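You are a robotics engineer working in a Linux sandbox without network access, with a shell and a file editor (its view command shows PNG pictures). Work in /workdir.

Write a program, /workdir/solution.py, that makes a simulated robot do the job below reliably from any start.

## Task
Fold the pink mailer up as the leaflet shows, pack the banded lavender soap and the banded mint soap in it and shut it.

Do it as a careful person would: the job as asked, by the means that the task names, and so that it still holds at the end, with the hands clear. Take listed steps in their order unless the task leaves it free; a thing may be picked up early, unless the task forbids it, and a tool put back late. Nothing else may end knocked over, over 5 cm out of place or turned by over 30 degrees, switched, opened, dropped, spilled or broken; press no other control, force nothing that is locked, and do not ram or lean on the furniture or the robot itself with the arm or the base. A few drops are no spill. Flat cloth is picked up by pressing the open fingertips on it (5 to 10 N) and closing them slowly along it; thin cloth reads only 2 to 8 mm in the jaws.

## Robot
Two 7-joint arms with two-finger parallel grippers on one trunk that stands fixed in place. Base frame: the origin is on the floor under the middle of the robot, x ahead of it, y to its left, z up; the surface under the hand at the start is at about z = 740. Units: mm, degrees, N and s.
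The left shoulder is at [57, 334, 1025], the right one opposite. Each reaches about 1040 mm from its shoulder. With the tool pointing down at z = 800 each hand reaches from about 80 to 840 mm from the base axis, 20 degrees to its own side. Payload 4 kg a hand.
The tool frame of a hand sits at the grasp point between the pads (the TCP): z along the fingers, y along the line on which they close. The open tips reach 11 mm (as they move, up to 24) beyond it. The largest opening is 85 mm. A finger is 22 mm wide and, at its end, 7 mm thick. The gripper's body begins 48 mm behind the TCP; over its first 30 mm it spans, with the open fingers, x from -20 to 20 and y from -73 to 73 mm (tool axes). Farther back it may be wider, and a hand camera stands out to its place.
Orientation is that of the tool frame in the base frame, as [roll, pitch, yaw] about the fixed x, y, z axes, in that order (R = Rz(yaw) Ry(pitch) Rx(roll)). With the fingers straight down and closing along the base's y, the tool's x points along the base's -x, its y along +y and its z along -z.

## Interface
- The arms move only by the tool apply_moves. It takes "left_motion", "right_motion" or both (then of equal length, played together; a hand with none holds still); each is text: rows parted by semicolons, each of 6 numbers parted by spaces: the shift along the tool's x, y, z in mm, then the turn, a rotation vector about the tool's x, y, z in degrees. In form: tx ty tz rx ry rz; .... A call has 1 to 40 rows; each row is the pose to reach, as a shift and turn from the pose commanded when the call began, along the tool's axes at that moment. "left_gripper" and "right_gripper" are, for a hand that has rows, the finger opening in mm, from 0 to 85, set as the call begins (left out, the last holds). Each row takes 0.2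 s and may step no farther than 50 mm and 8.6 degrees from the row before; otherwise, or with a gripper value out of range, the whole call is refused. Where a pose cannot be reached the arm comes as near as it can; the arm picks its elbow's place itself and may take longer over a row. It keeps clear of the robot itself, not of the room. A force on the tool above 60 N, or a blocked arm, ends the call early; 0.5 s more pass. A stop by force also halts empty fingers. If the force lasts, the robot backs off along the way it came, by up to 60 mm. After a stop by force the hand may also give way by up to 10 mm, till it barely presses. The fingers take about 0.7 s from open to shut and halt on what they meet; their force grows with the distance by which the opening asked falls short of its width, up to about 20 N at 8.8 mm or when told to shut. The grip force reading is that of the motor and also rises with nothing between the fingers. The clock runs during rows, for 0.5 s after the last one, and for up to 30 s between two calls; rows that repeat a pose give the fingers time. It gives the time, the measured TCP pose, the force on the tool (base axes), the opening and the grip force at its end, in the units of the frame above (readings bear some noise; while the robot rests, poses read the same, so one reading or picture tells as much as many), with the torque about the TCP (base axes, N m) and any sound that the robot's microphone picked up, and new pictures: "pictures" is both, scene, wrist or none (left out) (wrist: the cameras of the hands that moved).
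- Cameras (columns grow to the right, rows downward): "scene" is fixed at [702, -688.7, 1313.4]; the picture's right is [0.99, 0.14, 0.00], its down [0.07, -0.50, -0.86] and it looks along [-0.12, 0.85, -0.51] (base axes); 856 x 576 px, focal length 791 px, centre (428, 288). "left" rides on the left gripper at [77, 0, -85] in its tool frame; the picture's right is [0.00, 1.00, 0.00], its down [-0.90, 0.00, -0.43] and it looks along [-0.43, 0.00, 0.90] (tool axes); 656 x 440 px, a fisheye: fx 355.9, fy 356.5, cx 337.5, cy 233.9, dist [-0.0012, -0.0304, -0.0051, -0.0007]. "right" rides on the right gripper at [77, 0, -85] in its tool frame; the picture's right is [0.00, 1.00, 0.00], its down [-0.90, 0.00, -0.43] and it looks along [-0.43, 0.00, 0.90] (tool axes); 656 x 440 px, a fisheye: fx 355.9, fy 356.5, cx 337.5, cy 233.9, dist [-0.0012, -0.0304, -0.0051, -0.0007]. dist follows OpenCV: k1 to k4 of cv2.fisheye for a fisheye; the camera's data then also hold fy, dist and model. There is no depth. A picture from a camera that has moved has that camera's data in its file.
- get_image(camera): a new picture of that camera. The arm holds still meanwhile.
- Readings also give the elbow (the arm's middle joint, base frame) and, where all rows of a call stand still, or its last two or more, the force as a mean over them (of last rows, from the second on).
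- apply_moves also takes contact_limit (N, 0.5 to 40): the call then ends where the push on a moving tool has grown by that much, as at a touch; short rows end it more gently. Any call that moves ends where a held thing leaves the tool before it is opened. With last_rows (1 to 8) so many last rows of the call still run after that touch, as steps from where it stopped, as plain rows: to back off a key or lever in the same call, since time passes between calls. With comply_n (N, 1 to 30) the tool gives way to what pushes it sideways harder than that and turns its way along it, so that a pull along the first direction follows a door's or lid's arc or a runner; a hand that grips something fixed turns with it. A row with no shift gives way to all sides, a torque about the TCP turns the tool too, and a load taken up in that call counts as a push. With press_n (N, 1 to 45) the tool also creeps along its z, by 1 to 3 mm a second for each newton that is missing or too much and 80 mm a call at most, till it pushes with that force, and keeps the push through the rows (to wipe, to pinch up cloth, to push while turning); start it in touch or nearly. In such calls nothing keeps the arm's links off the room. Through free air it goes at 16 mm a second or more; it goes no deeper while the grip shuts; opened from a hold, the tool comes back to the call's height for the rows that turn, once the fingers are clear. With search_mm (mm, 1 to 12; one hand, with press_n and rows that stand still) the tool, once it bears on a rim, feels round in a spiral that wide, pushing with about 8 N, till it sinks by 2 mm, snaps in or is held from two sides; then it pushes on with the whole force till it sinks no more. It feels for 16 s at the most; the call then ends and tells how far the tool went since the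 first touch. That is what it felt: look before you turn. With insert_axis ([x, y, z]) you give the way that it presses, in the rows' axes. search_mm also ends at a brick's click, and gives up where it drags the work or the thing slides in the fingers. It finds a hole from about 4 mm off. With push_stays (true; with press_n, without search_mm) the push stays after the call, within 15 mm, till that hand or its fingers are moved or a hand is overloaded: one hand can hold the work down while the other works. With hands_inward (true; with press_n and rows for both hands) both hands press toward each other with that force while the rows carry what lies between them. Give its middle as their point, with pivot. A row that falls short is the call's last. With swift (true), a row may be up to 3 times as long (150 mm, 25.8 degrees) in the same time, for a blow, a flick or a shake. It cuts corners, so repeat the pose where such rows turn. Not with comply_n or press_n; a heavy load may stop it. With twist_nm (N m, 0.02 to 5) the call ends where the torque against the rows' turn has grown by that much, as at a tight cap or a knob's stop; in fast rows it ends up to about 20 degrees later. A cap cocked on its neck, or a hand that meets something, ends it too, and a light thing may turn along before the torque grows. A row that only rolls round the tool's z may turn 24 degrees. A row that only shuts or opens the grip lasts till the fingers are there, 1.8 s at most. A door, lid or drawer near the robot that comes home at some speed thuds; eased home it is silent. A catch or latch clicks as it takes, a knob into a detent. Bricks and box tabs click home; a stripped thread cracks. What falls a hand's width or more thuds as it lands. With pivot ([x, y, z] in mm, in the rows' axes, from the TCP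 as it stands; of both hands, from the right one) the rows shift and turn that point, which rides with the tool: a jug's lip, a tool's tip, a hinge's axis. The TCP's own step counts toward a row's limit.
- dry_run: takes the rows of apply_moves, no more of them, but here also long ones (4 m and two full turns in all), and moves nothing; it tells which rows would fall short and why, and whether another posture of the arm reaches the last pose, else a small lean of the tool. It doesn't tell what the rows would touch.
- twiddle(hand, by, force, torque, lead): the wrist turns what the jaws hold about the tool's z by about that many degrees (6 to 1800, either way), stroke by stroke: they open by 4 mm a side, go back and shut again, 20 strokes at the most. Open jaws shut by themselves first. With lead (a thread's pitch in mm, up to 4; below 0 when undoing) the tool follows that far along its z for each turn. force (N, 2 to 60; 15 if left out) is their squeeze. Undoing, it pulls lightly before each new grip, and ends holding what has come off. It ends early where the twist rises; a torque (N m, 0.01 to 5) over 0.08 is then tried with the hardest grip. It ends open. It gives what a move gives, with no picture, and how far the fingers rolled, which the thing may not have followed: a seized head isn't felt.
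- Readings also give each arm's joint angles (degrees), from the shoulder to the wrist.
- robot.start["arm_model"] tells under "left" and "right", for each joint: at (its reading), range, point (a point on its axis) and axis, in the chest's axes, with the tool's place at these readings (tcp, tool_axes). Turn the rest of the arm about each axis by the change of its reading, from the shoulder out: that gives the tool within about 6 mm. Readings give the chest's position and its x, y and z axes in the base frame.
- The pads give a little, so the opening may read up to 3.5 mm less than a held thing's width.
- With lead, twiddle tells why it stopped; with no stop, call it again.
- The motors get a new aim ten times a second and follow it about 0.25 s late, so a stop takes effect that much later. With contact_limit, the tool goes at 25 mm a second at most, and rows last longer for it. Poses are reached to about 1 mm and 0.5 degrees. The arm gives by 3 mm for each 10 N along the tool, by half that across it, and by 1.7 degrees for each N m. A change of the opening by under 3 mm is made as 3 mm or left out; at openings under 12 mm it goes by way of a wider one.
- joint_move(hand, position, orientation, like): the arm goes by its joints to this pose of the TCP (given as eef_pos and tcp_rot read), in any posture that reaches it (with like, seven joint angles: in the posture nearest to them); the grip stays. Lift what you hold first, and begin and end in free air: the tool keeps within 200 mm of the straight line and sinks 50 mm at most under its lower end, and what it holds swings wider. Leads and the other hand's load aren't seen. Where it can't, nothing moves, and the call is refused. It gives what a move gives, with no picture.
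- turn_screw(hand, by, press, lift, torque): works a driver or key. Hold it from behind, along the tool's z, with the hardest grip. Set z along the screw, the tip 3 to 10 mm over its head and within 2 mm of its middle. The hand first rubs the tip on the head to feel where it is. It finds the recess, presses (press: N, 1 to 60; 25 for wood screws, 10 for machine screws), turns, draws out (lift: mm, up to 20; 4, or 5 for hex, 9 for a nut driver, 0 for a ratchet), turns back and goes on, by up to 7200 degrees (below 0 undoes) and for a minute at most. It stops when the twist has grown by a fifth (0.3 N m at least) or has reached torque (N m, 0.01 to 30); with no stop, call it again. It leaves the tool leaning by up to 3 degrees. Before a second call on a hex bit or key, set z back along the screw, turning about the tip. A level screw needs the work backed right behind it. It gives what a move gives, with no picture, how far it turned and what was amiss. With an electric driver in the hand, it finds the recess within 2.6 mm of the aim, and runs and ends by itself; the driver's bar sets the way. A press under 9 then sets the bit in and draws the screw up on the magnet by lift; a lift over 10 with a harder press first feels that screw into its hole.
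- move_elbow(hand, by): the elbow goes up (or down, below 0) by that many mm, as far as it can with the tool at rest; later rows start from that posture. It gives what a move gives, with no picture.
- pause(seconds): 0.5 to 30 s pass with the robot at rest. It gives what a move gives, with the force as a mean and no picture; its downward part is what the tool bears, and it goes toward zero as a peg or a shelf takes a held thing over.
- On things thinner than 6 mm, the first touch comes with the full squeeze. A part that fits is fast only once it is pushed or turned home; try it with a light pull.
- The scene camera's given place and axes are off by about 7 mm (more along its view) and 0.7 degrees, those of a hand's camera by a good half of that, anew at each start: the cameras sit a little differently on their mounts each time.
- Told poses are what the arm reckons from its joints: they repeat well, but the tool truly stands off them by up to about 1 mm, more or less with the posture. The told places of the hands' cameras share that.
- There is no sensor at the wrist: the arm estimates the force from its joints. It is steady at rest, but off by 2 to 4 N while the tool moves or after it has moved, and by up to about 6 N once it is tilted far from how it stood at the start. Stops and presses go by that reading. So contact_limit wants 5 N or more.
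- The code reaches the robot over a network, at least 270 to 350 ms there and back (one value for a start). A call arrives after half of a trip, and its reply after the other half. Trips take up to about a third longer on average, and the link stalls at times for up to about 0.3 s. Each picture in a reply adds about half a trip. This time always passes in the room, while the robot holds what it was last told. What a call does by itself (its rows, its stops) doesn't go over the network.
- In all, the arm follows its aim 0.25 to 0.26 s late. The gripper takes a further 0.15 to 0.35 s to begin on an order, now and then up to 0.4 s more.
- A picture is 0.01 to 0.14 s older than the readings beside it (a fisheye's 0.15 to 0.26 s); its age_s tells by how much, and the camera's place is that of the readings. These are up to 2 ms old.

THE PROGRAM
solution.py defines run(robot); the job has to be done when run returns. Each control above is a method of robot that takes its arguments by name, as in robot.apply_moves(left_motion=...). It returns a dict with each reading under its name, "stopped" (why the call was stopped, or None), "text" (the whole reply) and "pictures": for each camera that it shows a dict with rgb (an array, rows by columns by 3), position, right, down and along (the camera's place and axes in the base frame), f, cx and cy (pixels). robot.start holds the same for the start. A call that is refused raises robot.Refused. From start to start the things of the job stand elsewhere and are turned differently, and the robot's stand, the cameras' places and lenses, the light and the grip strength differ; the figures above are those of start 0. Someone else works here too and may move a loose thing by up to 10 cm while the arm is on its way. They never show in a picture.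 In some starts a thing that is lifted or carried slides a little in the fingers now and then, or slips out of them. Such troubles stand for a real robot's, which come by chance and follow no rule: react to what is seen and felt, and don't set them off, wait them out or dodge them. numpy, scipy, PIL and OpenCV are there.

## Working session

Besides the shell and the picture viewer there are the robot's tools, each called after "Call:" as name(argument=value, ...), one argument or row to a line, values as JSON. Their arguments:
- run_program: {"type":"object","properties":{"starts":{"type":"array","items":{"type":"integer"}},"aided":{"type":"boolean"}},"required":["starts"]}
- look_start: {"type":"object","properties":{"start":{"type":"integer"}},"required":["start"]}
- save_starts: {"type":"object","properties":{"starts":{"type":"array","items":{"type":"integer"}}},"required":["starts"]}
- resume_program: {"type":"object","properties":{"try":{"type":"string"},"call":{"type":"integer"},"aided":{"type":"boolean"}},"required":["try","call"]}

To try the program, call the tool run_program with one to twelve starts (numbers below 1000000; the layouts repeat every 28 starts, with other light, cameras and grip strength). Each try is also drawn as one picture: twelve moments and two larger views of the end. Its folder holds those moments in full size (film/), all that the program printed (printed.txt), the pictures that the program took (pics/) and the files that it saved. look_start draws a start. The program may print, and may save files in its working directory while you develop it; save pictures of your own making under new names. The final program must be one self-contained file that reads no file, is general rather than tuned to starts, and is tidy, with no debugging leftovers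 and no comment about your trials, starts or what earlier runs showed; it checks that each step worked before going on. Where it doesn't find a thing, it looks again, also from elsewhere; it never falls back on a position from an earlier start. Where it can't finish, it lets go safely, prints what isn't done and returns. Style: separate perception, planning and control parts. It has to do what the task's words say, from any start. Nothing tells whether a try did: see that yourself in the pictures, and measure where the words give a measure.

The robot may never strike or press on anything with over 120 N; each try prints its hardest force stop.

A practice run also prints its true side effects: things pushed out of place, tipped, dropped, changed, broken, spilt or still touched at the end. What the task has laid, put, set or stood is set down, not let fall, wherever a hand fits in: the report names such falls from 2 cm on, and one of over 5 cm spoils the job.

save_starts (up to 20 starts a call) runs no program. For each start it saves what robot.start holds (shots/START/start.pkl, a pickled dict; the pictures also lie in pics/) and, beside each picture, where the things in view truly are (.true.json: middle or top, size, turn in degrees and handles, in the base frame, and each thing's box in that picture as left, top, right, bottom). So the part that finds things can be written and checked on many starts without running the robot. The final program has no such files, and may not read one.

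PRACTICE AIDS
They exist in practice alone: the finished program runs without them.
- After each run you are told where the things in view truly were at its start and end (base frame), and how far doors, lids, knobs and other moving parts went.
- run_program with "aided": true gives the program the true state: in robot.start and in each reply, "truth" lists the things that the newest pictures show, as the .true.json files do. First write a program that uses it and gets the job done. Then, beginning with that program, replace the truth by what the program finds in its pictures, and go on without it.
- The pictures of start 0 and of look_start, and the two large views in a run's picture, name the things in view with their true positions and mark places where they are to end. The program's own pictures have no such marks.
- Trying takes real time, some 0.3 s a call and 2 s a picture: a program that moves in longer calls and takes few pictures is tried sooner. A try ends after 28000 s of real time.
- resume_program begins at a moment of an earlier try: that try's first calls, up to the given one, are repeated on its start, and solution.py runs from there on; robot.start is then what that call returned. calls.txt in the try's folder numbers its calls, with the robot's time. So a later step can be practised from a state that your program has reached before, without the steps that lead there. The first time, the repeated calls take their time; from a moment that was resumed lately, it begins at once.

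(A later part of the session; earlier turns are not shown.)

```bash
cd /workdir && cat src/55_steps.py && cat tmp/e_lid.py
```

```text
class Stroke:
    """Moves of one hand in the frame of the thing that it works on, with what is needed to judge them."""

    ENDS_FREE = True

    def __init__(self, hand, moves, side=None):
        self.hand, self.moves = hand, on_side(side or hand, moves)
        self.approach(Mailer((0, 0, 0)))
        balls, width = [], 0
        for move in self.moves:
            width = width if move.width is None else move.width
            body = np.vstack([np.pad(finger_outline(width)[::11], ((0, 0), (0, 1))), HAND_BALLS[4:]])
            balls += [np.c_[apply(p, body[:, :3]), body[:, 3]] for p in move.poses]
        balls = np.vstack(balls)
        self.low = np.unique(np.round(balls[balls[:, 2] - balls[:, 3] < 35] / 5), axis=0) * 5

    def approach(self, mailer):
        """Sets the path to judge by: it begins and ends above what stands up from the mailer."""
        poses = [mailer.frame @ p for p in poses_of(self.moves)]
        drop, rise = (lifted_clear(poses[i], keep_out(mailer)) for i in (0, -1))
        self.path = inverse(mailer.frame) @ key_poses([drop] + poses + [rise] * self.ENDS_FREE)


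class Grasp(Stroke):
    """A hold on the mailer by one of the hands."""

    ENDS_FREE = False

    def __init__(self, hand, hold, side=None):
        super().__init__(hand, hold.down, side)
        self.release = on_side(side or hand, hold.up)
        touch, self.grip = on_side(side or hand, [Move([hold.touch, hold.grip])])[0].poses
        self.push = max(move.push for move in hold.down)
        width = [move.width for move in hold.down if move.width is not None][-1]
        self.feet = apply(touch, [(0, y * width / 2, fingertip_reach(width)) for y in (-1, 1)])


@dataclass
class Step:
    """A fold, with the ways to make it: each a grasp, or None, and the other hand's stroke."""
    crease: str
    ways: list
    angle: float         # at which the crease should come to rest
    least: float         # and the least that will do
    camera: float = -90  # bearing, in the mailer's frame, from which that is best seen
    along: dict = field(default_factory=dict)   # other creases that are set with it
    before: dict = field(default_factory=dict)  # and their angles till then
    firmer: 'Step' = None                       # what to do if the panel has stayed down
    remedy: 'Step' = None                       # and if it has sprung open again
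    together: int = 1                           # so many steps, from this one on, are done at one place
    lowest: int = 0                             # the crease's angle if nothing has come of the step

    def is_done(self, mailer):
        return mailer[self.crease] >= self.least

    @property
    def variants(self):
        """How the other creases may stand after a try."""
        return [self.along] + [self.before] * bool(self.along) + ([self.remedy.before] if self.remedy else [])

    def second_try(self, mailer):
        sprung = self.remedy and all(mailer[name] > 15 for name in self.remedy.before)
        return self.remedy if sprung else self.firmer or self

    def result(self, mailer):
        return mailer.bent({**self.along, self.crease: self.angle})


class Recipe:
    """The steps of the leaflet in their order, the grasps to slide the mailer by, and the grips for a soap."""

    def __init__(self):
        def way(grasps, hand, moves):
            return grasps[OTHER[hand]], Stroke(hand, moves)

        def either(hold, moves):
            return [(Grasp(OTHER[hand], hold), Stroke(hand, moves)) for hand in HANDS]

        pinch = {hand: Grasp(hand, Pinch()) for hand in HANDS}
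        rim = {hand: Grasp(hand, hold_on_rim()) for hand in HANDS}
        front, back, side, firmly = FrontWall(), BackWall(), SideWall(squeeze=4), SideWall(squeeze=6)
        self.walls = [Step('front wall', either(front.holds[0], front.lift), 42, 25),
                      Step('front wall', either(front.holds[1], front.crease), 82, 68,
                           along={'left front ear': -6, 'right front ear': -6}),
                      Step('back wall', either(back.holds[0], back.lift), 25, 16, together=2),
                      Step('back wall', either(back.holds[1], back.crease), 99, 86,
                           along={'front wall': 67, 'left back ear': -43, 'right back ear': -43})]
        self.walls += [Step(f'{hand} {name} ear', [way(pinch, hand, fold_ear(end))], 82, 55, -90 * end,
                            along={'front wall': 90, 'back wall': 88})
                       for hand in ('right', 'left') for name, end in (('back', 1), ('front', -1))]
        upright = Step('back wall', [way(pinch, 'left', right_back_wall())], 88, 84)
        self.walls.append(replace(upright, firmer=replace(upright, ways=[way(pinch, 'left', right_back_wall(60))])))
        for hand, grasps in (('left', pinch), ('right', rim)):
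            roll = Step(f'{hand} outer wall', [way(grasps, hand, side.roll)], 90, 82,
                        along={f'{hand} wall top': 92, f'{hand} inner wall': 88, f'{hand} front ear': 90,
                               f'{hand} back ear': 90, 'front wall': 89, 'back wall': 88})
            roll.remedy = replace(roll, ways=[way(grasps, hand, right_back_wall() + side.roll_again)],
                                  before={f'{hand} wall top': 52, f'{hand} inner wall': 44})
            roll.firmer = replace(roll, ways=[way(grasps, hand, firmly.roll)])
            self.walls += [roll, Step(roll.crease, [way(grasps, hand, side.seat)], 90, 82)]
        self.lid = [Step('tuck flap', [way(rim, hand, fold_tuck(camera)) for hand in HANDS for camera in (0, 180)], 56, 40)]
        self.lid += [Step(f'{hand} wing', [way(rim, hand, fold_wing())], 98, 80) for hand in ('right', 'left')]
        self.lid.append(Step('lid', [(None, Stroke(hand, Lid(camera, tilt).moves))
                                     for hand in HANDS for camera in (180, 0) for tilt in (30, 12)], 90, 84,
                             along={'tuck flap': 88, 'left wing': 90, 'right wing': 90}))
        for i, step in enumerate(self.lid):
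            step.together = len(self.lid) - i
        mailer = Mailer((0, 0, 0))
        for step in self.walls + self.lid:
            step.before = {name: mailer[name] for name in step.along}
            step.lowest = min(0, int(mailer[step.crease]))
            for stroke in [stroke for way in step.ways + (step.firmer or step).ways for stroke in way if stroke]:
                stroke.approach(mailer)
            if step.remedy:
                step.remedy.ways[0][1].approach(mailer.bent({**step.remedy.before, step.crease: 45}))
            mailer = step.result(mailer)
        self.pinches = list(pinch.values())
        self.presses = [Grasp(hand, Hold.on_blank(120, 0, lean, camera, 85, force=13), side)
                        for lean in (0, 25, -25) for hand in HANDS for side in SIDE for camera in (0, 180)]
        self.far_presses = [Grasp(hand, Hold.on_blank(168, 0, lean, camera, 70, force=13, hover=80))
                            for lean in (20, 0) for hand in HANDS for camera in (0, 180)]
        self.packing_grips = [SoapGrip(8, -90), SoapGrip(29, 90)]
        self.fetching_grips = [SoapGrip(tilt, 90, size) for size in SOAP[1::-1] for tilt in (0, 20, 35, 50)]
N='L TF FW BW LW RW'
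def where(J):
    t=J.true_mailer(); return place_of(inverse(J.mailer.frame)@t.frame)
def tell(J,tag,hand):
    J.say('at%s F%s'%(where(J),(J.mailer.frame[:3,:3].T@J.hands.force(hand)).round())); show(J,tag,N,hand)
def peek(J,hand,tag):
    for y,h in ((70,200),(40,240)):
        try:
            J.view_from_above(hand,apply(J.mailer.frame,(0,y,0))[:2],J.mailer.place[2]+90,h); print(tag,'pic',len(J.pics),J.n,inverse(J.mailer.frame)[:3]@J.hands.aim[hand][:,3],flush=True)
        except Trouble as t: print('peek',t)
    J.view('scene')
def repress(J,hand,dwell,z=60,y=-30):
    at=lambda z: tool((0,y,z),-90)
    s=Stroke(hand,[Move([at(130)],0),Move([at(90),at(75),at(z)],settle=2,step=10),Move([at(z)],dwell=dwell),Move([at(68),at(74),at(82),at(130)],step=10)]); F=J.mailer.frame
    J.travel(hand,[F@p for p in poses_of(s.moves)])
    for i,m in enumerate(s.moves): J.hands.play(hand,[m],F); tell(J,'re%d'%i,hand)
    watch(J,'after',N,3,1)
def experiment(J):
    step=J.recipe.lid[-1]; J.release(); J.look('left')
    _,stroke=J.sites.best_way(step,J.mailer,[],None); hand=stroke.hand; F=J.mailer.frame
    print('way',[s for _,s in step.ways].index(stroke),hand,'at',where(J))
    J.travel(hand,[F@p for p in poses_of(stroke.moves)]+[F@stroke.path[-1]])
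    for i,m in enumerate(stroke.moves):
        J.hands.play(hand,[m],F); tell(J,'m%d'%i,hand)
    watch(J,'after',N,3,1)
    J.mailer=step.result(J.mailer); peek(J,hand,'first')
    repress(J,hand,1); peek(J,hand,'second')
    if J.true_mailer()['lid']<88: repress(J,hand,25); peek(J,hand,'third')
```

```bash
cd /workdir && cat src/70_job.py && cat src/60_control.py
```

```text
# ========================================================================================= the job


class Job(Pilot):
    TRIES = 6

    def __init__(self, robot):
        super().__init__(robot)
        self.recipe, self.sites = Recipe(), None
        self.packed = {}   # where each packed soap lies in the box
        self.carried = None

    def tasks(self):
        walls, lid = self.recipe.walls, self.recipe.lid
        yield 'finding the things', self.begin
        for i, step in enumerate(walls):
            yield f'folding the {step.crease}', partial(self.fold, walls[i:] + lid)
        for name in SOAPS:
            yield f'packing the {name} soap', partial(self.pack, name)
        for i, step in enumerate(lid):
            yield f'folding the {step.crease}', partial(self.fold, lid[i:])
        yield 'taking the hands away', self.stand_back

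    def run(self):
        tasks = list(self.tasks())
        for done, (name, task) in enumerate(tasks):
            if not self.persist(name, task):
                self.persist('taking the hands away', self.stand_back)
                print('Not done:', ', '.join(dict.fromkeys(name for name, _ in tasks[done:-1])))
                return
        print('The mailer is folded, packed and shut.')

    def persist(self, name, task):
        for tried in range(self.TRIES):
            try:
                if tried:
                    self.recover(afresh=tried > 1)
                task(tried)
                return True
            except Trouble as trouble:
                print(f'Trouble in {name}: {trouble}')
        return False

    def recover(self, afresh):
        """Frees the hands after a trouble; to begin afresh, they are also taken well away."""
        self.put_down_safely()
        self.come_free()
        if afresh:
            with suppress(Trouble):
                self.stand_back()

    def begin(self, tried):
        self.survey()
        self.sites = Sites(self.planner)
        for name in set(SOAPS) - set(self.soaps):
            self.search_soap(name)

    def stand_back(self, tried=0):
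        self.put_down_safely()
        self.release()
        for hand in HANDS:
            self.rest(hand)

    # ------------------------------------------------------------------------------------- folding

    def fold(self, ahead, tried):
        """Does the first of the steps that lie ahead."""
        step = ahead[0]
        if tried:
            self.look(step.ways[0][1].hand, step)
            if step.is_done(self.mailer):
                return
            ahead = [step.second_try(self.mailer)] + ahead[1:]
        self.sites.shunned = self.mailer.place if tried > 2 else None
        for _ in range(4):
            self.find_room(ahead, choosy=tried > 0)
            place = self.mailer.place
            grasp, stroke = way = self.sites.best_way(ahead[0], self.mailer, list(self.soaps.values()), self.grasp)
            self.clear_away(spread_over([place], low_parts(way)))
            if grasp is None or grasp is not self.grasp or distance_between(self.grasp_place, place) > 4:
                if grasp:
                    self.take(grasp, passing=self.sites.passing(way, place))
                else:
                    self.release()
                self.look(stroke.hand)
            if distance_between(self.mailer.place, place) <= (4 if grasp else 15):
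                break
        else:
            raise Trouble("the mailer doesn't stay where it is")
        self.perform(stroke)
        self.mailer = step.result(self.mailer)
        self.look(stroke.hand, step)
        if not step.is_done(self.mailer):
            raise Trouble(f'it stands at {self.mailer[step.crease]:.0f} degrees')

    def find_room(self, steps, choosy=False):
        """Slides the mailer, if need be, to where the arms can do the next steps."""
        if self.mailer['lid'] > 25:
            return
        can_pinch = self.mailer.can_be_pinched
        at_first = 2 if self.mailer.rocks else 13 if choosy else 11 if can_pinch else 8
        for enough in [at_first] + [min(at_first, 7)] * (4 if can_pinch else 14):
            path = self.sites.next_place(self.mailer, steps, list(self.soaps.values()), enough)
            if len(path) == 1:
                return
            self.move_mailer(path)
        raise Trouble('no place was reached at which the arms have room')

    def move_mailer(self, path):
        """Slides the mailer along a way, or along as much of it as one grasp allows."""
        can_pinch = self.mailer.can_be_pinched
        if can_pinch:
            grasp, path = self.sites.grasp_to_slide(self.recipe.pinches, path)
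        else:
            presses = self.recipe.far_presses if self.mailer.rocks else self.recipe.presses
            grasp, path = self.sites.grasp_to_slide(presses, first_stage(path))
        swept = spread_over(path[1:], lying_parts(self.mailer))
        self.clear_away(np.hstack([swept.reshape(1, -1, 4), spread_over(path[:1], grasp.low)]), margin=4)
        self.take(grasp, [on_table(*place) @ grasp.grip for place in path] + list(on_table(*path[-1]) @ grasp.path[::-1]))
        self.look(OTHER[grasp.hand])
        if distance_between(self.mailer.place, path[0]) < 10:
            self.rest(OTHER[grasp.hand], make_room=False)
            self.slide(grasp, path if can_pinch else with_wobble(path, grasp.grip[:3, 3]))
            self.look(OTHER[grasp.hand] if can_pinch else self.release())

    def slide(self, grasp, path):
        pressing = inverse(on_table(*self.grasp_place)) @ self.hands.aim[grasp.hand]
        try:
            self.hands.move(grasp.hand, [on_table(*place) @ pressing for place in path[1:]], step=16)
        finally:
            self.grasp_place = place_of(self.hands.aim[grasp.hand] @ inverse(pressing))
            self.mailer = self.mailer.at(self.grasp_place)

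    # ------------------------------------------------------------------------------------- the soaps

    def clear_away(self, balls, margin=8):
        for name in list(self.soaps):
            if soaps_met([self.soaps[name]], balls, margin).any():
                self.release()
                self.set_aside(name, self.pick_up(name, self.recipe.fetching_grips), balls[0])

    def pack(self, name, tried):
        if tried:
            self.look_into_box(HANDS[0])
        while name not in self.packed:
            self.find_room(self.recipe.lid)
            self.release()
            if tried or name not in self.soaps:
                self.search_soap(name)
            halves = [half for half in SIDE if all(np.sign(x) != SIDE[half] for x, _ in self.packed.values())] or list(SIDE)
            if self.sites.pick(self.soaps[name], self.recipe.packing_grips, self.mailer, halves).score < 7:
                self.fetch(name)
            pick = self.pick_up(name, self.recipe.packing_grips, halves)
            self.put_down(pick, pick.grip.in_box(pick.half, self.mailer.frame), pick.grip.size + 8)
            self.look_into_box(pick.hand)
            if name not in self.packed:
                raise Trouble("it doesn't show in the box")

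    def fetch(self, name):
        """Brings a far soap nearer; if the box is in the arm's way, it is slid aside first."""
        grips = self.recipe.fetching_grips
        path = self.sites.way_aside(self.mailer, self.soaps[name], grips, list(self.soaps.values()))
        if path is not None:
            self.move_mailer(path)
            self.release()
        self.set_aside(name, self.pick_up(name, grips), np.zeros((0, 4)))

    def look_into_box(self, hand):
        view = self.look(hand)
        for name in SOAPS:
            spot = soap_in_box(view, name, self.mailer)
            if spot is not None:
                self.packed[name] = spot
                self.soaps.pop(name, None)

    def pick_up(self, name, grips, halves=()):
        """Goes down to a soap, looking at it again on the way, and takes it."""
        for _ in range(4):
            pick = self.sites.pick(self.soaps[name], grips, self.mailer, halves)
            if pick.score < 0:
                raise Trouble(f'the {name} soap is out of reach')
            hand, grip, pick.name = pick.hand, pick.grip, name
            self.travel(hand, [grip.frame(self.soaps[name], pick.turn) @ p for p in poses_of(grip.hover + grip.take)])
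            if all(self.still_lies_there(pick, move) for move in grip.hover):
                frame = grip.frame(self.soaps[name], pick.turn)
                self.hands.play(hand, grip.take, frame)
                self.carried = pick
                self.hands.play(hand, grip.lift, frame, carrying=True)
                return pick
        raise Trouble(f"the {name} soap doesn't stay where it is")

    def still_lies_there(self, pick, move):
        """Makes a move toward a soap and brings its place up to date; tells whether that has hardly changed."""
        expected = self.soaps[pick.name]
        self.hands.play(pick.hand, [move], pick.grip.frame(expected, pick.turn))
        seen = locate_soap([self.view(pick.hand)], pick.name, self.planner.room, expected)
        if seen is None:
            self.search_soap(pick.name)
            return False
        self.soaps[pick.name] = np.r_[seen[:2], expected[2] + wrap(seen[2] - expected[2], 180)]
        return distance_between(self.soaps[pick.name], expected) < 14

    def set_aside(self, name, pick, balls):
        """Sets the soap that a hand carries down within easy reach, clear of the mailer and of some balls."""
        balls = np.vstack([balls, spread_over([self.mailer.place], lying_parts(self.mailer))[0]])
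        others = [place for other, place in self.soaps.items() if other != name]
        frame = self.sites.spot_aside(pick, self.soaps[name], self.mailer, balls, others, self.recipe.packing_grips)
        if frame is None:
            raise Trouble(f'there is no free spot for the {name} soap')
        self.put_down(pick, frame @ pick.grip.grip, min(85, pick.grip.size + 24))
        self.soaps[name] = pick.grip.soap_place(frame)

    def put_down(self, pick, laid, opening):
        hands, hand = self.hands, pick.hand
        self.travel(hand, [raised(laid, 85), laid], carrying=True)
        hands.move(hand, [raised(laid, 85)], carrying=True)
        self.check_grip()
        if hands.lower(hand, raised(laid, -2)) > SOAP[2] + 9:
            hands.move(hand, [raised(laid, 85)], carrying=True)
            raise Trouble('the soap met something on its way down')
        self.check_grip()
        self.carried = None
        hands.move(hand, [hands.aim[hand]], opening, settle=3)
        hands.move(hand, [backed(hands.aim[hand], 100)], step=25)

    def check_grip(self):
        if self.hands.opening(self.carried.hand) < SOAP[2] - 5:
            self.carried = None
            raise Trouble('the soap slipped out')

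    def put_down_safely(self):
        """After a trouble: a soap that is still in the jaws goes back to the table."""
        def set_down():
            if self.carried and self.hands.opening(self.carried.hand) > SOAP[2] - 5:
                self.set_aside(self.carried.name, self.carried, np.zeros((0, 4)))
            self.carried = None

        with suppress(Trouble):
            set_down()
        set_down()


def run(robot):
    Job(robot).run()

# ========================================================================================= control


class Trouble(Exception):
    """A step didn't go as it should."""


class FellShort(Trouble):
    """An arm couldn't reach a pose."""


class Hands:
    """Moves the hands through absolute poses and keeps the robot's last readings."""

    MOST_GIVE = 27  # an arm that is pushed much farther off its aim counts as blocked

    def __init__(self, robot):
        self.robot, self.reading = robot, robot.start
        self.commanded = {hand: self.measured(hand) for hand in HANDS}
        self.aim = dict(self.commanded)
        self.width = {hand: round(self.reading[hand + '_grip_width']) for hand in HANDS}
        self.clicks = 0

    def measured(self, hand):
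        return pose(self.reading[hand + '_eef_pos'], rot('xyz', self.reading[hand + '_tcp_rot']))

    def joints(self, hand):
        return np.array(self.reading[hand + '_joint angles'])

    def opening(self, hand):
        return self.reading[hand + '_grip_width']

    def force(self, hand):
        return np.array(self.reading[hand + '_force'])

    def give(self, hand):
        """How far the hand is pushed off its aim."""
        return self.measured(hand)[:3, 3] - self.aim[hand][:3, 3]

    def call(self, control, **arguments):
        try:
            self.reading = getattr(self.robot, control)(**arguments)
        except self.robot.Refused as refusal:
            raise Trouble(f'the robot refused a move: {refusal}') from refusal
        self.clicks += (self.reading.get('heard') or '').count('click')
        if self.reading['stopped']:
            self.commanded = {hand: self.measured(hand) for hand in HANDS}
        return self.reading['stopped']

    def move(self, hand, poses, width=None, settle=0, step=40, carrying=False):
        """Takes a hand through poses in the base frame, while the other keeps its place and its push."""
        rows = subdivide(self.aim[hand], poses, step, min(8, step)) + poses[-1:] * settle
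        interruptions = 0
        while rows:
            rows = subdivide(self.commanded[hand], rows[:1], 45, 8) + rows[1:]
            batch, rows = rows[:40], rows[40:]
            arguments = {hand + '_motion': self.rows_text(hand, batch)}
            if width not in (None, self.width[hand]):
                arguments[hand + '_gripper'] = self.width[hand] = width
            other = OTHER[hand]
            if self.commanded[other] is not self.aim[other]:
                arguments[other + '_motion'] = self.rows_text(other, [self.aim[other]] * len(batch))
            self.commanded.update({hand: batch[-1], other: self.aim[other]})
            stopped = self.call('apply_moves', **arguments)
            self.aim[hand] = self.commanded[hand]
            if 'out of reach' in self.reading['text']:
                self.aim[hand] = self.commanded[hand] = self.measured(hand)
                raise FellShort(f'the {hand} hand fell short of a pose')
            if stopped:
                interruptions += 1
                if carrying or 'left the tool' not in stopped or interruptions > 3:
                    self.aim = dict(self.commanded)
                    raise Trouble(stopped)
                rows = batch[int(stopped.split('row ')[1].split()[0]) - 1:] + rows

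    def rows_text(self, hand, poses):
        changes = [inverse(self.commanded[hand]) @ p for p in poses]
        return '; '.join(' '.join(f'{v:.3f}' for v in (*c[:3, 3], *to_rotvec(c[:3, :3]))) for c in changes)

    def play(self, hand, moves, frame, carrying=False):
        self.clicks = 0
        for move in moves:
            if 0 < move.clicks <= self.clicks:
                continue
            if move.feels:
                if self.lower(hand, frame @ move.poses[-1]) > 6:
                    raise Trouble(f'the {hand} hand met something on its way down')
                continue
            idle = self.force(hand)
            self.move(hand, [frame @ p for p in move.poses], move.width, move.settle, move.step, carrying)
            if move.holds and not move.holds[0] <= self.opening(hand) <= move.holds[1]:
                raise Trouble(f'the {hand} jaws stopped at {self.opening(hand):.0f} mm')
            if move.push:
                self.bear_down(hand, move.push, idle)
            if move.dwell:
                self.call('pause', seconds=move.dwell)

    def bear_down(self, hand, force, idle):
        """Shifts the aim till the hand pushes straight down with at least a force; idle is the reading in free air.

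        How far the arm gives under a push, and to which side, depends much on its posture.
        """
        for _ in range(5):
            felt, give = self.force(hand) - idle, self.give(hand)
            if give[2] < 3:
                raise Trouble(f'the {hand} hand found nothing to press on')
            deeper = np.clip((force - felt[2]) / np.clip(felt[2] / give[2], 1, 4), 0, max(0, self.MOST_GIVE - give[2]))
            if abs(felt[:2]).max() < 3.5 and (felt[2] > 0.9 * force or deeper < 1.5):
                return
            offset = np.r_[felt[:2] / 3.5 * (1 + deeper / give[2]), -deeper] - give
            offset *= min(1, (self.MOST_GIVE + 2) / np.linalg.norm(offset))
            self.move(hand, [shifted(self.aim[hand], *(give + offset))], settle=2, step=10)

    def lower(self, hand, goal):
        """Goes down to a pose, or till what the hand carries touches; gives the height that is left."""
        for _ in range(2):
            rows = self.rows_text(hand, subdivide(self.commanded[hand], [goal], 5, 8))
            self.commanded[hand] = goal
            stopped = self.call('apply_moves', contact_limit=8, **{hand + '_motion': rows})
            self.aim[hand] = self.commanded[hand]
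            left = self.measured(hand)[2, 3] - goal[2, 3]
            if not stopped or left < 5:
                break
        return left

    def swing(self, hand, goal, joints):
        """Goes by the joints, through free air, to a pose in a given posture."""
        self.aim[hand] = self.commanded[hand] = goal
        stopped = self.call('joint_move', hand=hand, position=goal[:3, 3].tolist(), like=joints.tolist(),
                            orientation=roll_pitch_yaw(goal[:3, :3]))
        if stopped:
            self.aim = dict(self.commanded)
            raise Trouble(stopped)

    def picture(self, camera):
        return self.robot.get_image(camera=camera)['pictures'][camera]
```

```bash
cd /workdir && cat src/00_head.py src/05_card.py src/10_hand.py && cat src/65_pilot.py
```

```text
"""Folds the pink mailer, packs the two banded soaps in it and shuts it.

Parts: geometry (frames, the card and the hand), perception (pictures to poses and angles),
planning (hand paths, arm postures, the place to work at), control (calls to the robot), the job.
Units are mm, degrees, N and s. The mailer's frame lies on the table under the middle of its base,
with x to the right and y toward the lid.
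"""
from contextlib import suppress
from dataclasses import dataclass, field, replace
from functools import partial

import cv2
import numpy as np
from scipy import ndimage
from scipy.optimize import least_squares
from scipy.spatial.transform import Rotation

# ======================================================================================== geometry

TABLE_Z = 740.0
HANDS = ('left', 'right')
SIDE = {'left': -1, 'right': 1}
OTHER = {'left': 'right', 'right': 'left'}
OUTWARD = {'left': 180, 'right': 0}
UPRIGHT = np.eye(3)


def sin(degrees):
    return np.sin(np.radians(degrees))


def cos(degrees):
    return np.cos(np.radians(degrees))


def wrap(degrees, period=360):
    return (degrees + period / 2) % period - period / 2


def bearing(vector):
    vector = np.asarray(vector)
    return np.degrees(np.arctan2(vector[..., 1], vector[..., 0]))


def rot(axis, degrees):
    return Rotation.from_euler(axis, degrees, degrees=True).as_matrix()


def from_rotvec(degrees):
    return Rotation.from_rotvec(degrees, degrees=True).as_matrix()


def to_rotvec(matrix):
    return Rotation.from_matrix(matrix).as_rotvec(degrees=True)


def roll_pitch_yaw(matrix):
    yaw = bearing(matrix[:, 0])
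    rest = rot('z', -yaw) @ matrix
    return [float(angle) for angle in (bearing((rest[1, 1], -rest[1, 2])), bearing((rest[0, 0], -rest[2, 0])), yaw)]


def leaning(toward, degrees):
    """Rotation that tips the vertical toward a bearing."""
    return from_rotvec(np.array([-sin(toward), cos(toward), 0]) * degrees)


def pose(position=(0, 0, 0), rotation=UPRIGHT):
    result = np.eye(4)
    result[:3, :3], result[:3, 3] = rotation, position
    return result


def on_table(x, y, yaw):
    return pose((x, y, TABLE_Z), rot('z', yaw))


def place_of(frame):
    return np.array([frame[0, 3], frame[1, 3], bearing(frame[:, 0])])


def distance_between(place, other):
    """How far a point 100 mm from the middle moves at most, from one place (x, y, yaw) to another."""
    return np.linalg.norm(place[:2] - other[:2]) + 100 * abs(sin(wrap(place[2] - other[2]) / 2)) * 2


def inverse(frame):
    return pose(-frame[:3, :3].T @ frame[:3, 3], frame[:3, :3].T)


def apply(frame, points):
    return np.asarray(points, float) @ frame[:3, :3].T + frame[:3, 3]


def placed(places, points):
    """Points of a thing's own frame for each of many places (x, y, yaw); heights stay as they are."""
    x, y, yaw = np.asarray(places, float).T[..., None]
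    moved = [x + cos(yaw) * points[:, 0] - sin(yaw) * points[:, 1], y + sin(yaw) * points[:, 0] + cos(yaw) * points[:, 1]]
    return np.stack(moved + [points[:, 2] + 0 * x], -1)


def shifted(frame, x=0.0, y=0.0, z=0.0):
    return pose((x, y, z)) @ frame


def raised(frame, height):
    return shifted(frame, z=height)


def backed(frame, distance):
    """The tool pose drawn back along its fingers."""
    return frame @ pose((0, 0, -distance))


def between(first, last, share):
    turn = to_rotvec(first[:3, :3].T @ last[:3, :3])
    return pose(first[:3, 3] * (1 - share) + last[:3, 3] * share, first[:3, :3] @ from_rotvec(turn * share))


def glide(first, last, turns):
    """Poses on the straight way between two, with the hand rolled the short way round plus some full turns."""
    *_, z, w = Rotation.from_matrix(first[:3, :3].T @ last[:3, :3]).as_quat()
    roll = wrap(2 * bearing((w, z)))
    tipped, roll = last @ pose(rotation=rot('z', -roll)), roll - 360 * turns * np.sign(roll)
    shares = np.linspace(0, 1, 2 + int(abs(roll) / 30))[1:]
    return [between(first, tipped, share) @ pose(rotation=rot('z', roll * share)) for share in shares]


def subdivide(first, poses, step, turn):
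    """The poses that follow the first one, with more put in so that no step is too long."""
    result = []
    for last in poses:
        change = inverse(first) @ last
        parts = max(1, np.linalg.norm(change[:3, 3]) / step, np.linalg.norm(to_rotvec(change[:3, :3])) / turn)
        parts = int(np.ceil(parts - 1e-6))
        result += [between(first, last, (i + 1) / parts) for i in range(parts)]
        first = last
    return result

CARD = 3.0           # thickness; the creases lie in its middle
HALF_DEPTH = 54.0    # from the middle of the base to the front and the back crease
HALF_WIDTH = 88.0    # and to the side creases
WALL = 65.0
LID = 104.5
RIM = 68.2           # top of a finished side wall
SOAP = (78.0, 50.0, 19.0)
SOAPS = ('lavender', 'mint')


def cut_pattern():
    """For each panel of the flat blank: the panel that it hangs on, a point and the axis of its crease, its outline."""
    def across(half):
        return half + [(-x, y) for x, y in half[::-1]]

    def lengthwise(half):
        return half + [(x, -y) for x, y in half[::-1]]

    panels = {
        'base': (None, (0, 54), (-1, 0), across([(88, -54), (88, 54)])),
        'front wall': ('base', (0, -54), (-1, 0), across([(4, -109), (9, -113), (10, -118.5), (85, -118.5), (85, -54)])),
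        'back wall': ('base', (0, 54), (1, 0), across([(85, 54), (85, 119)])),
        'lid': ('back wall', (0, 119), (1, 0), across([(77, 119), (77, 223.5)])),
        'tuck flap': ('lid', (0, 223.5), (1, 0),
                      across([(71.5, 223.5), (71.5, 262), (68.8, 272), (61.5, 279.3), (51.5, 282)]))}
    ear = [(85, 57.8), (131, 57.8), (135, 60), (135, 100), (110, 114.5), (85, 117)]
    for hand, side in SIDE.items():
        for name, parent, x, outline in (
                ('outer wall', 'base', 88, lengthwise([(88, -54.5), (153.2, -54.5)])),
                ('wall top', f'{hand} outer wall', 153.2, lengthwise([(153.2, -53), (160.1, -53)])),
                ('inner wall', f'{hand} wall top', 160.1,
                 lengthwise([(160.1, -51), (222, -48.5), (222, -38), (225, -36), (225, -20), (222, -18)])),
                ('front ear', 'front wall', 85, [(x, -y) for x, y in ear[::-1]]),
                ('back ear', 'back wall', 85, ear),
                ('wing', 'lid', 77, [(77, 121), (97, 127), (114, 137), (126, 151), (132, 167), (132, 198), (77, 217.5)])):
            panels[f'{hand} {name}'] = (parent, (x * side, 0), (0, -side), [(x * side, y) for x, y in outline[::side]])
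    return panels


class Mailer:
    """The card as hinged panels: where its base lies (x, y, yaw) and the angle of each crease."""

    PATTERN = cut_pattern()
    NAMES = list(PATTERN)

    def __init__(self, place, angles=None):
        self.place = np.array(place, float)
        self.angles = np.zeros(len(self.NAMES)) if angles is None else np.array(angles, float)

    def __getitem__(self, name):
        return self.angles[self.NAMES.index(name)]

    def bent(self, angles):
        return Mailer(self.place, [angles.get(name, now) for name, now in zip(self.NAMES, self.angles)])

    def at(self, place):
        return Mailer(place, self.angles)

    def spread(self):
        """By how much each angle may change unseen: hardly at a flat crease, more at a bent one."""
        return np.where(abs(self.angles) > 10, 4.0, np.arange(len(self.NAMES)) > 0) + 1e-3

    @property
    def rocks(self):
        """With its back wall half raised, the mailer rocks back onto its lid when it is let go."""
        return 10 < self['back wall'] < 60

    @property
    def can_be_pinched(self):
        return self['front wall'] > 55 and not self.rocks

    @property
    def frame(self):
        return on_table(*self.place)

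    def panel_frames(self):
        """For each panel, what takes the middle of the flat card to the mailer's frame."""
        frames = {None: pose((0, 0, CARD / 2))}
        for (name, (parent, (x, y), (a, b), _)), c, s in zip(self.PATTERN.items(), cos(self.angles), sin(self.angles)):
            turn = np.array([[c + a * a * (1 - c), 0, b * s], [0, c + b * b * (1 - c), -a * s], [-b * s, a * s, c]])
            frames[name] = frames[parent] @ pose((x, y, 0) - turn @ (x, y, 0), turn)
        return np.array([frames[name] for name in self.NAMES])

    def locate(self, panels, points, faces=0):
        """Points of the flat card in the mailer's frame; faces is 1 for the inside, -1 for the outside."""
        flat = np.c_[points, faces * np.full(len(points), CARD / 2), np.ones(len(points))]
        return np.einsum('nij,nj->ni', self.panel_frames()[panels], flat)[:, :3]


def trace_outlines(spacing=7):
    """Points along the outlines of all panels: the panel of each, its place on the flat card, the outward direction."""
    rows = []
    for index, (*_, outline) in enumerate(Mailer.PATTERN.values()):
        for first, last in zip(np.array(outline, float), np.roll(outline, -1, axis=0)):
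            length = np.linalg.norm(last - first)
            count = max(1, round(length / spacing))
            outward = np.array([last[1] - first[1], first[0] - last[0]]) / length
            rows += [(index, *(first + (last - first) * (i + 0.5) / count), *outward) for i in range(count)]
    rows = np.array(rows)
    return rows[:, 0].astype(int), rows[:, 1:3], rows[:, 3:]


EDGE_PANELS, EDGE_POINTS, EDGE_NORMALS = trace_outlines()



def fingertip_reach(width):
    """How far the fingertips stand beyond the TCP at an opening."""
    return np.sqrt(57.5 ** 2 - (width / 2 - 5.5) ** 2) - 33


def tool(point, camera, lean=UPRIGHT, width=0, offset=(0, 0, 0)):
    """Tool pose whose fingertips (their middle, plus an offset along the tool's axes) are at a point.

    The hand points down with its camera toward a bearing, and is then tipped by the lean.
    """
    tip = np.array(offset, float) + (0, 0, fingertip_reach(width))
    return pose(point, lean @ rot('z', camera) @ np.diag([1.0, -1, -1])) @ pose(-tip)


def finger_outline(width):
    """Points along the outer edges of both fingers, in the tool's frame."""
    back = np.arange(100.0)
    y = width / 2 + np.interp(back, [0, 37, 38, 48, 75, 88], [7.5, 7.5, 20, 31, 55 - width / 4, 64 - width / 2])
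    x = np.interp(back, [37, 38, 70, 72], [11, 14, 14, 19])
    return np.vstack([np.c_[i * x, j * y, fingertip_reach(width) - back] for i in (1, -1) for j in (1, -1)])


def touching(hand_pose, point, normal, counts=None, width=0, outline=None):
    """The pose shifted along a panel's normal till the fingers just touch it; counts picks the points that can."""
    points = apply(hand_pose, finger_outline(width) if outline is None else outline)
    if counts:
        points = points[counts(points)]
    return pose(normal * (CARD / 2 - ((points - point) @ normal).min())) @ hand_pose


def mirrored(hand_pose):
    return np.diag([-1, 1, 1, 1]) @ hand_pose @ np.diag([1, -1, 1, 1])



class Pilot:
    """Takes the hands from one piece of work to the next, and keeps track of the mailer and the soaps."""

    def __init__(self, robot):
        self.start, self.hands = robot.start, Hands(robot)
        self.cameras = {name: Camera(name) for name in ('scene',) + HANDS}
        self.planner = Planner(robot.start, Room())
        self.mailer = Mailer((500, 0, -90))
        self.soaps = {}  # places of the soaps that lie on the table
        self.grasp = self.grasp_place = None

    def view(self, camera):
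        return View(self.hands.picture(camera), self.cameras[camera])

    def holds(self, hand):
        return self.grasp is not None and self.grasp.hand == hand

    def balls(self, hand):
        return self.planner.arms[hand].balls(self.hands.joints(hand))

    def travel(self, hand, poses, carrying=False, make_room=True, passing=None):
        """Brings a hand over the first of some poses, in a posture that suits them all."""
        hands, planner, other = self.hands, self.planner, OTHER[hand]

        def trip():
            return Trip(hand, hands.joints(hand), hands.aim[hand], poses, self.mailer, self.balls(other), self.holds(other),
                        passing)

        way = planner.straight_way(trip())
        if way:
            with suppress(FellShort):
                hands.move(hand, way, step=45, carrying=carrying)
                if planner.suits(trip(), hands.joints(hand), way[-1]) > 14:
                    return
        route = planner.route(trip())
        if route.score < 12 and make_room and not self.holds(other) and self.rest(other, make_room=False):
            route = planner.route(trip())
        if route.score < -25:
            raise Trouble(f'the {hand} arm has no free way')
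        if route.rise[2, 3] > hands.aim[hand][2, 3] + 1:
            self.rise(hand, route.rise, carrying)
        for goal, joints in route.swings:
            hands.swing(hand, goal, joints)

    def rise(self, hand, goal, carrying=False):
        """Takes a hand up to a pose; it may fall short of that once it is about clear of the mailer."""
        try:
            self.hands.move(hand, [goal], step=45, carrying=carrying)
        except FellShort:
            now = self.hands.aim[hand]
            if lifted_clear(now, keep_out(self.mailer))[2, 3] > now[2, 3] + 30:
                raise

    def rest(self, hand, make_room=True):
        """Takes a hand out of the way; tells whether it had to move."""
        goal = self.planner.resting_pose(hand, self.mailer.place)
        moves = np.linalg.norm(goal[:3, 3] - self.hands.aim[hand][:3, 3]) > 60
        if moves:
            self.travel(hand, [goal], make_room=make_room)
        return moves

    def perform(self, stroke, then=(), passing=None):
        frame = self.mailer.frame
        poses = [frame @ p for p in poses_of(stroke.moves)] + list(then)
        self.travel(stroke.hand, poses + [frame @ stroke.path[-1]] * stroke.ENDS_FREE, passing=passing)
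        self.hands.play(stroke.hand, stroke.moves, frame)

    def take(self, grasp, then=(), passing=None):
        if self.release() == OTHER[grasp.hand]:
            self.rest(OTHER[grasp.hand])
        self.perform(grasp, then, passing)
        self.grasp, self.grasp_place = grasp, self.mailer.place

    def release(self):
        """Lets go of the mailer; gives the hand that held it."""
        grasp, self.grasp = self.grasp, None
        if grasp:
            self.hands.play(grasp.hand, grasp.release, on_table(*self.grasp_place))
        return grasp and grasp.hand

    def view_from_above(self, hand, target, camera, height=340):
        others = self.balls(OTHER[hand]) if self.holds(OTHER[hand]) else None
        self.travel(hand, [self.planner.look_pose(hand, target, camera, height, others)])
        if self.hands.width[hand] < 60:
            self.hands.move(hand, [self.hands.aim[hand]], 85)
        return self.view(hand)

    def look(self, hand, step=None):
        """Brings the mailer and the soaps up to date, with an eye to how a step came out; gives the hand's view."""
        camera = step.camera if step else -90
        for turn in (0, 90, -90):
            middle = self.mailer.locate(EDGE_PANELS, EDGE_POINTS).mean(0) * (0, 0.7, 0) + (20 * SIDE[hand], 0, 0)
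            views = [self.view_from_above(hand, apply(self.mailer.frame, middle)[:2], self.mailer.place[2] + camera + turn),
                     self.view('scene')]
            mailer = find_mailer(views, self.mailer, step)
            if mailer:
                self.mailer = mailer
                for name, place in self.soaps.items():
                    seen = locate_soap(views, name, self.planner.room, place)
                    self.soaps[name] = place if seen is None else seen
                return views[0]
        raise Trouble("the mailer doesn't look as it should")

    def survey(self):
        """Finds the blank, then views it from all round to calibrate the cameras and to map the table."""
        cameras = list(self.cameras.values())
        views = [View(picture, self.cameras[name]) for name, picture in self.start['pictures'].items()]
        for hand in HANDS:
            self.hands.move(hand, [raised(self.hands.aim[hand], TABLE_Z + 370 - self.hands.aim[hand][2, 3])], step=45)
        for hand, y in (('left', 250), ('right', -250), ('left', 550), ('right', -550)):
            blank = find_blank(views, cameras)
            if blank:
                self.mailer = blank
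                views = self.view_all_round()
                blank = find_blank(views, cameras)
                if blank and all(EdgeMatch(view, blank, 3).misses < 40 for view in views):
                    self.mailer = blank
                    self.planner.room = Room(views, blank)
                    found = {name: locate_soap(views, name, self.planner.room) for name in SOAPS}
                    self.soaps = {name: place for name, place in found.items() if place is not None}
                    return
            for camera in cameras:
                camera.error = np.zeros(6)
            views = [self.view_from_above(hand, np.array([500, y]), 0, 380), self.view('scene')]
        raise Trouble("the flat mailer wasn't found")

    def view_all_round(self):
        middle = apply(self.mailer.frame, (0, 60, 0))[:2]
        ahead, views = bearing(middle), []
        self.rest('right')
        for hand in HANDS:
            for distance, way, camera in ((0, 0, 180), (170, 0, 0), (150, 90, 90)):
                way = ahead - SIDE[hand] * way
                target = middle + distance * np.array([cos(way), sin(way)])
                views.append(self.view_from_above(hand, target, ahead - SIDE[hand] * camera, 380))
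            self.rest(hand)
        return views + [self.view('scene')]

    def search_soap(self, name):
        """Looks for a soap where it was last seen, and then all round the mailer."""
        last = self.soaps.pop(name, None)
        middle = self.mailer.place[:2]
        targets = [] if last is None else [last[:2]]
        for target in targets + [middle + shift for shift in ((0, 230), (0, -230), (220, 0))]:
            hand = min(HANDS, key=lambda hand: np.linalg.norm(target - self.planner.arms[hand].shoulder[:2]))
            views = [self.view_from_above(hand, target, bearing(target), 360), self.view('scene')]
            place = locate_soap(views, name, self.planner.room)
            if place is not None:
                self.soaps[name] = place
                return
        raise Trouble(f"the {name} soap wasn't found")

    def come_free(self):
        """After a trouble: opens the jaws a little and draws the hands back the way that they point."""
        for hand in HANDS:
            now = self.hands.measured(hand)
            if not self.holds(hand) and now[2, 3] < TABLE_Z + 250:
                with suppress(FellShort):
                    self.hands.move(hand, [self.hands.aim[hand]], min(85, round(self.hands.opening(hand)) + 12), settle=2)
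                    self.hands.move(hand, [backed(now, 80)], step=20)
        self.release()
```

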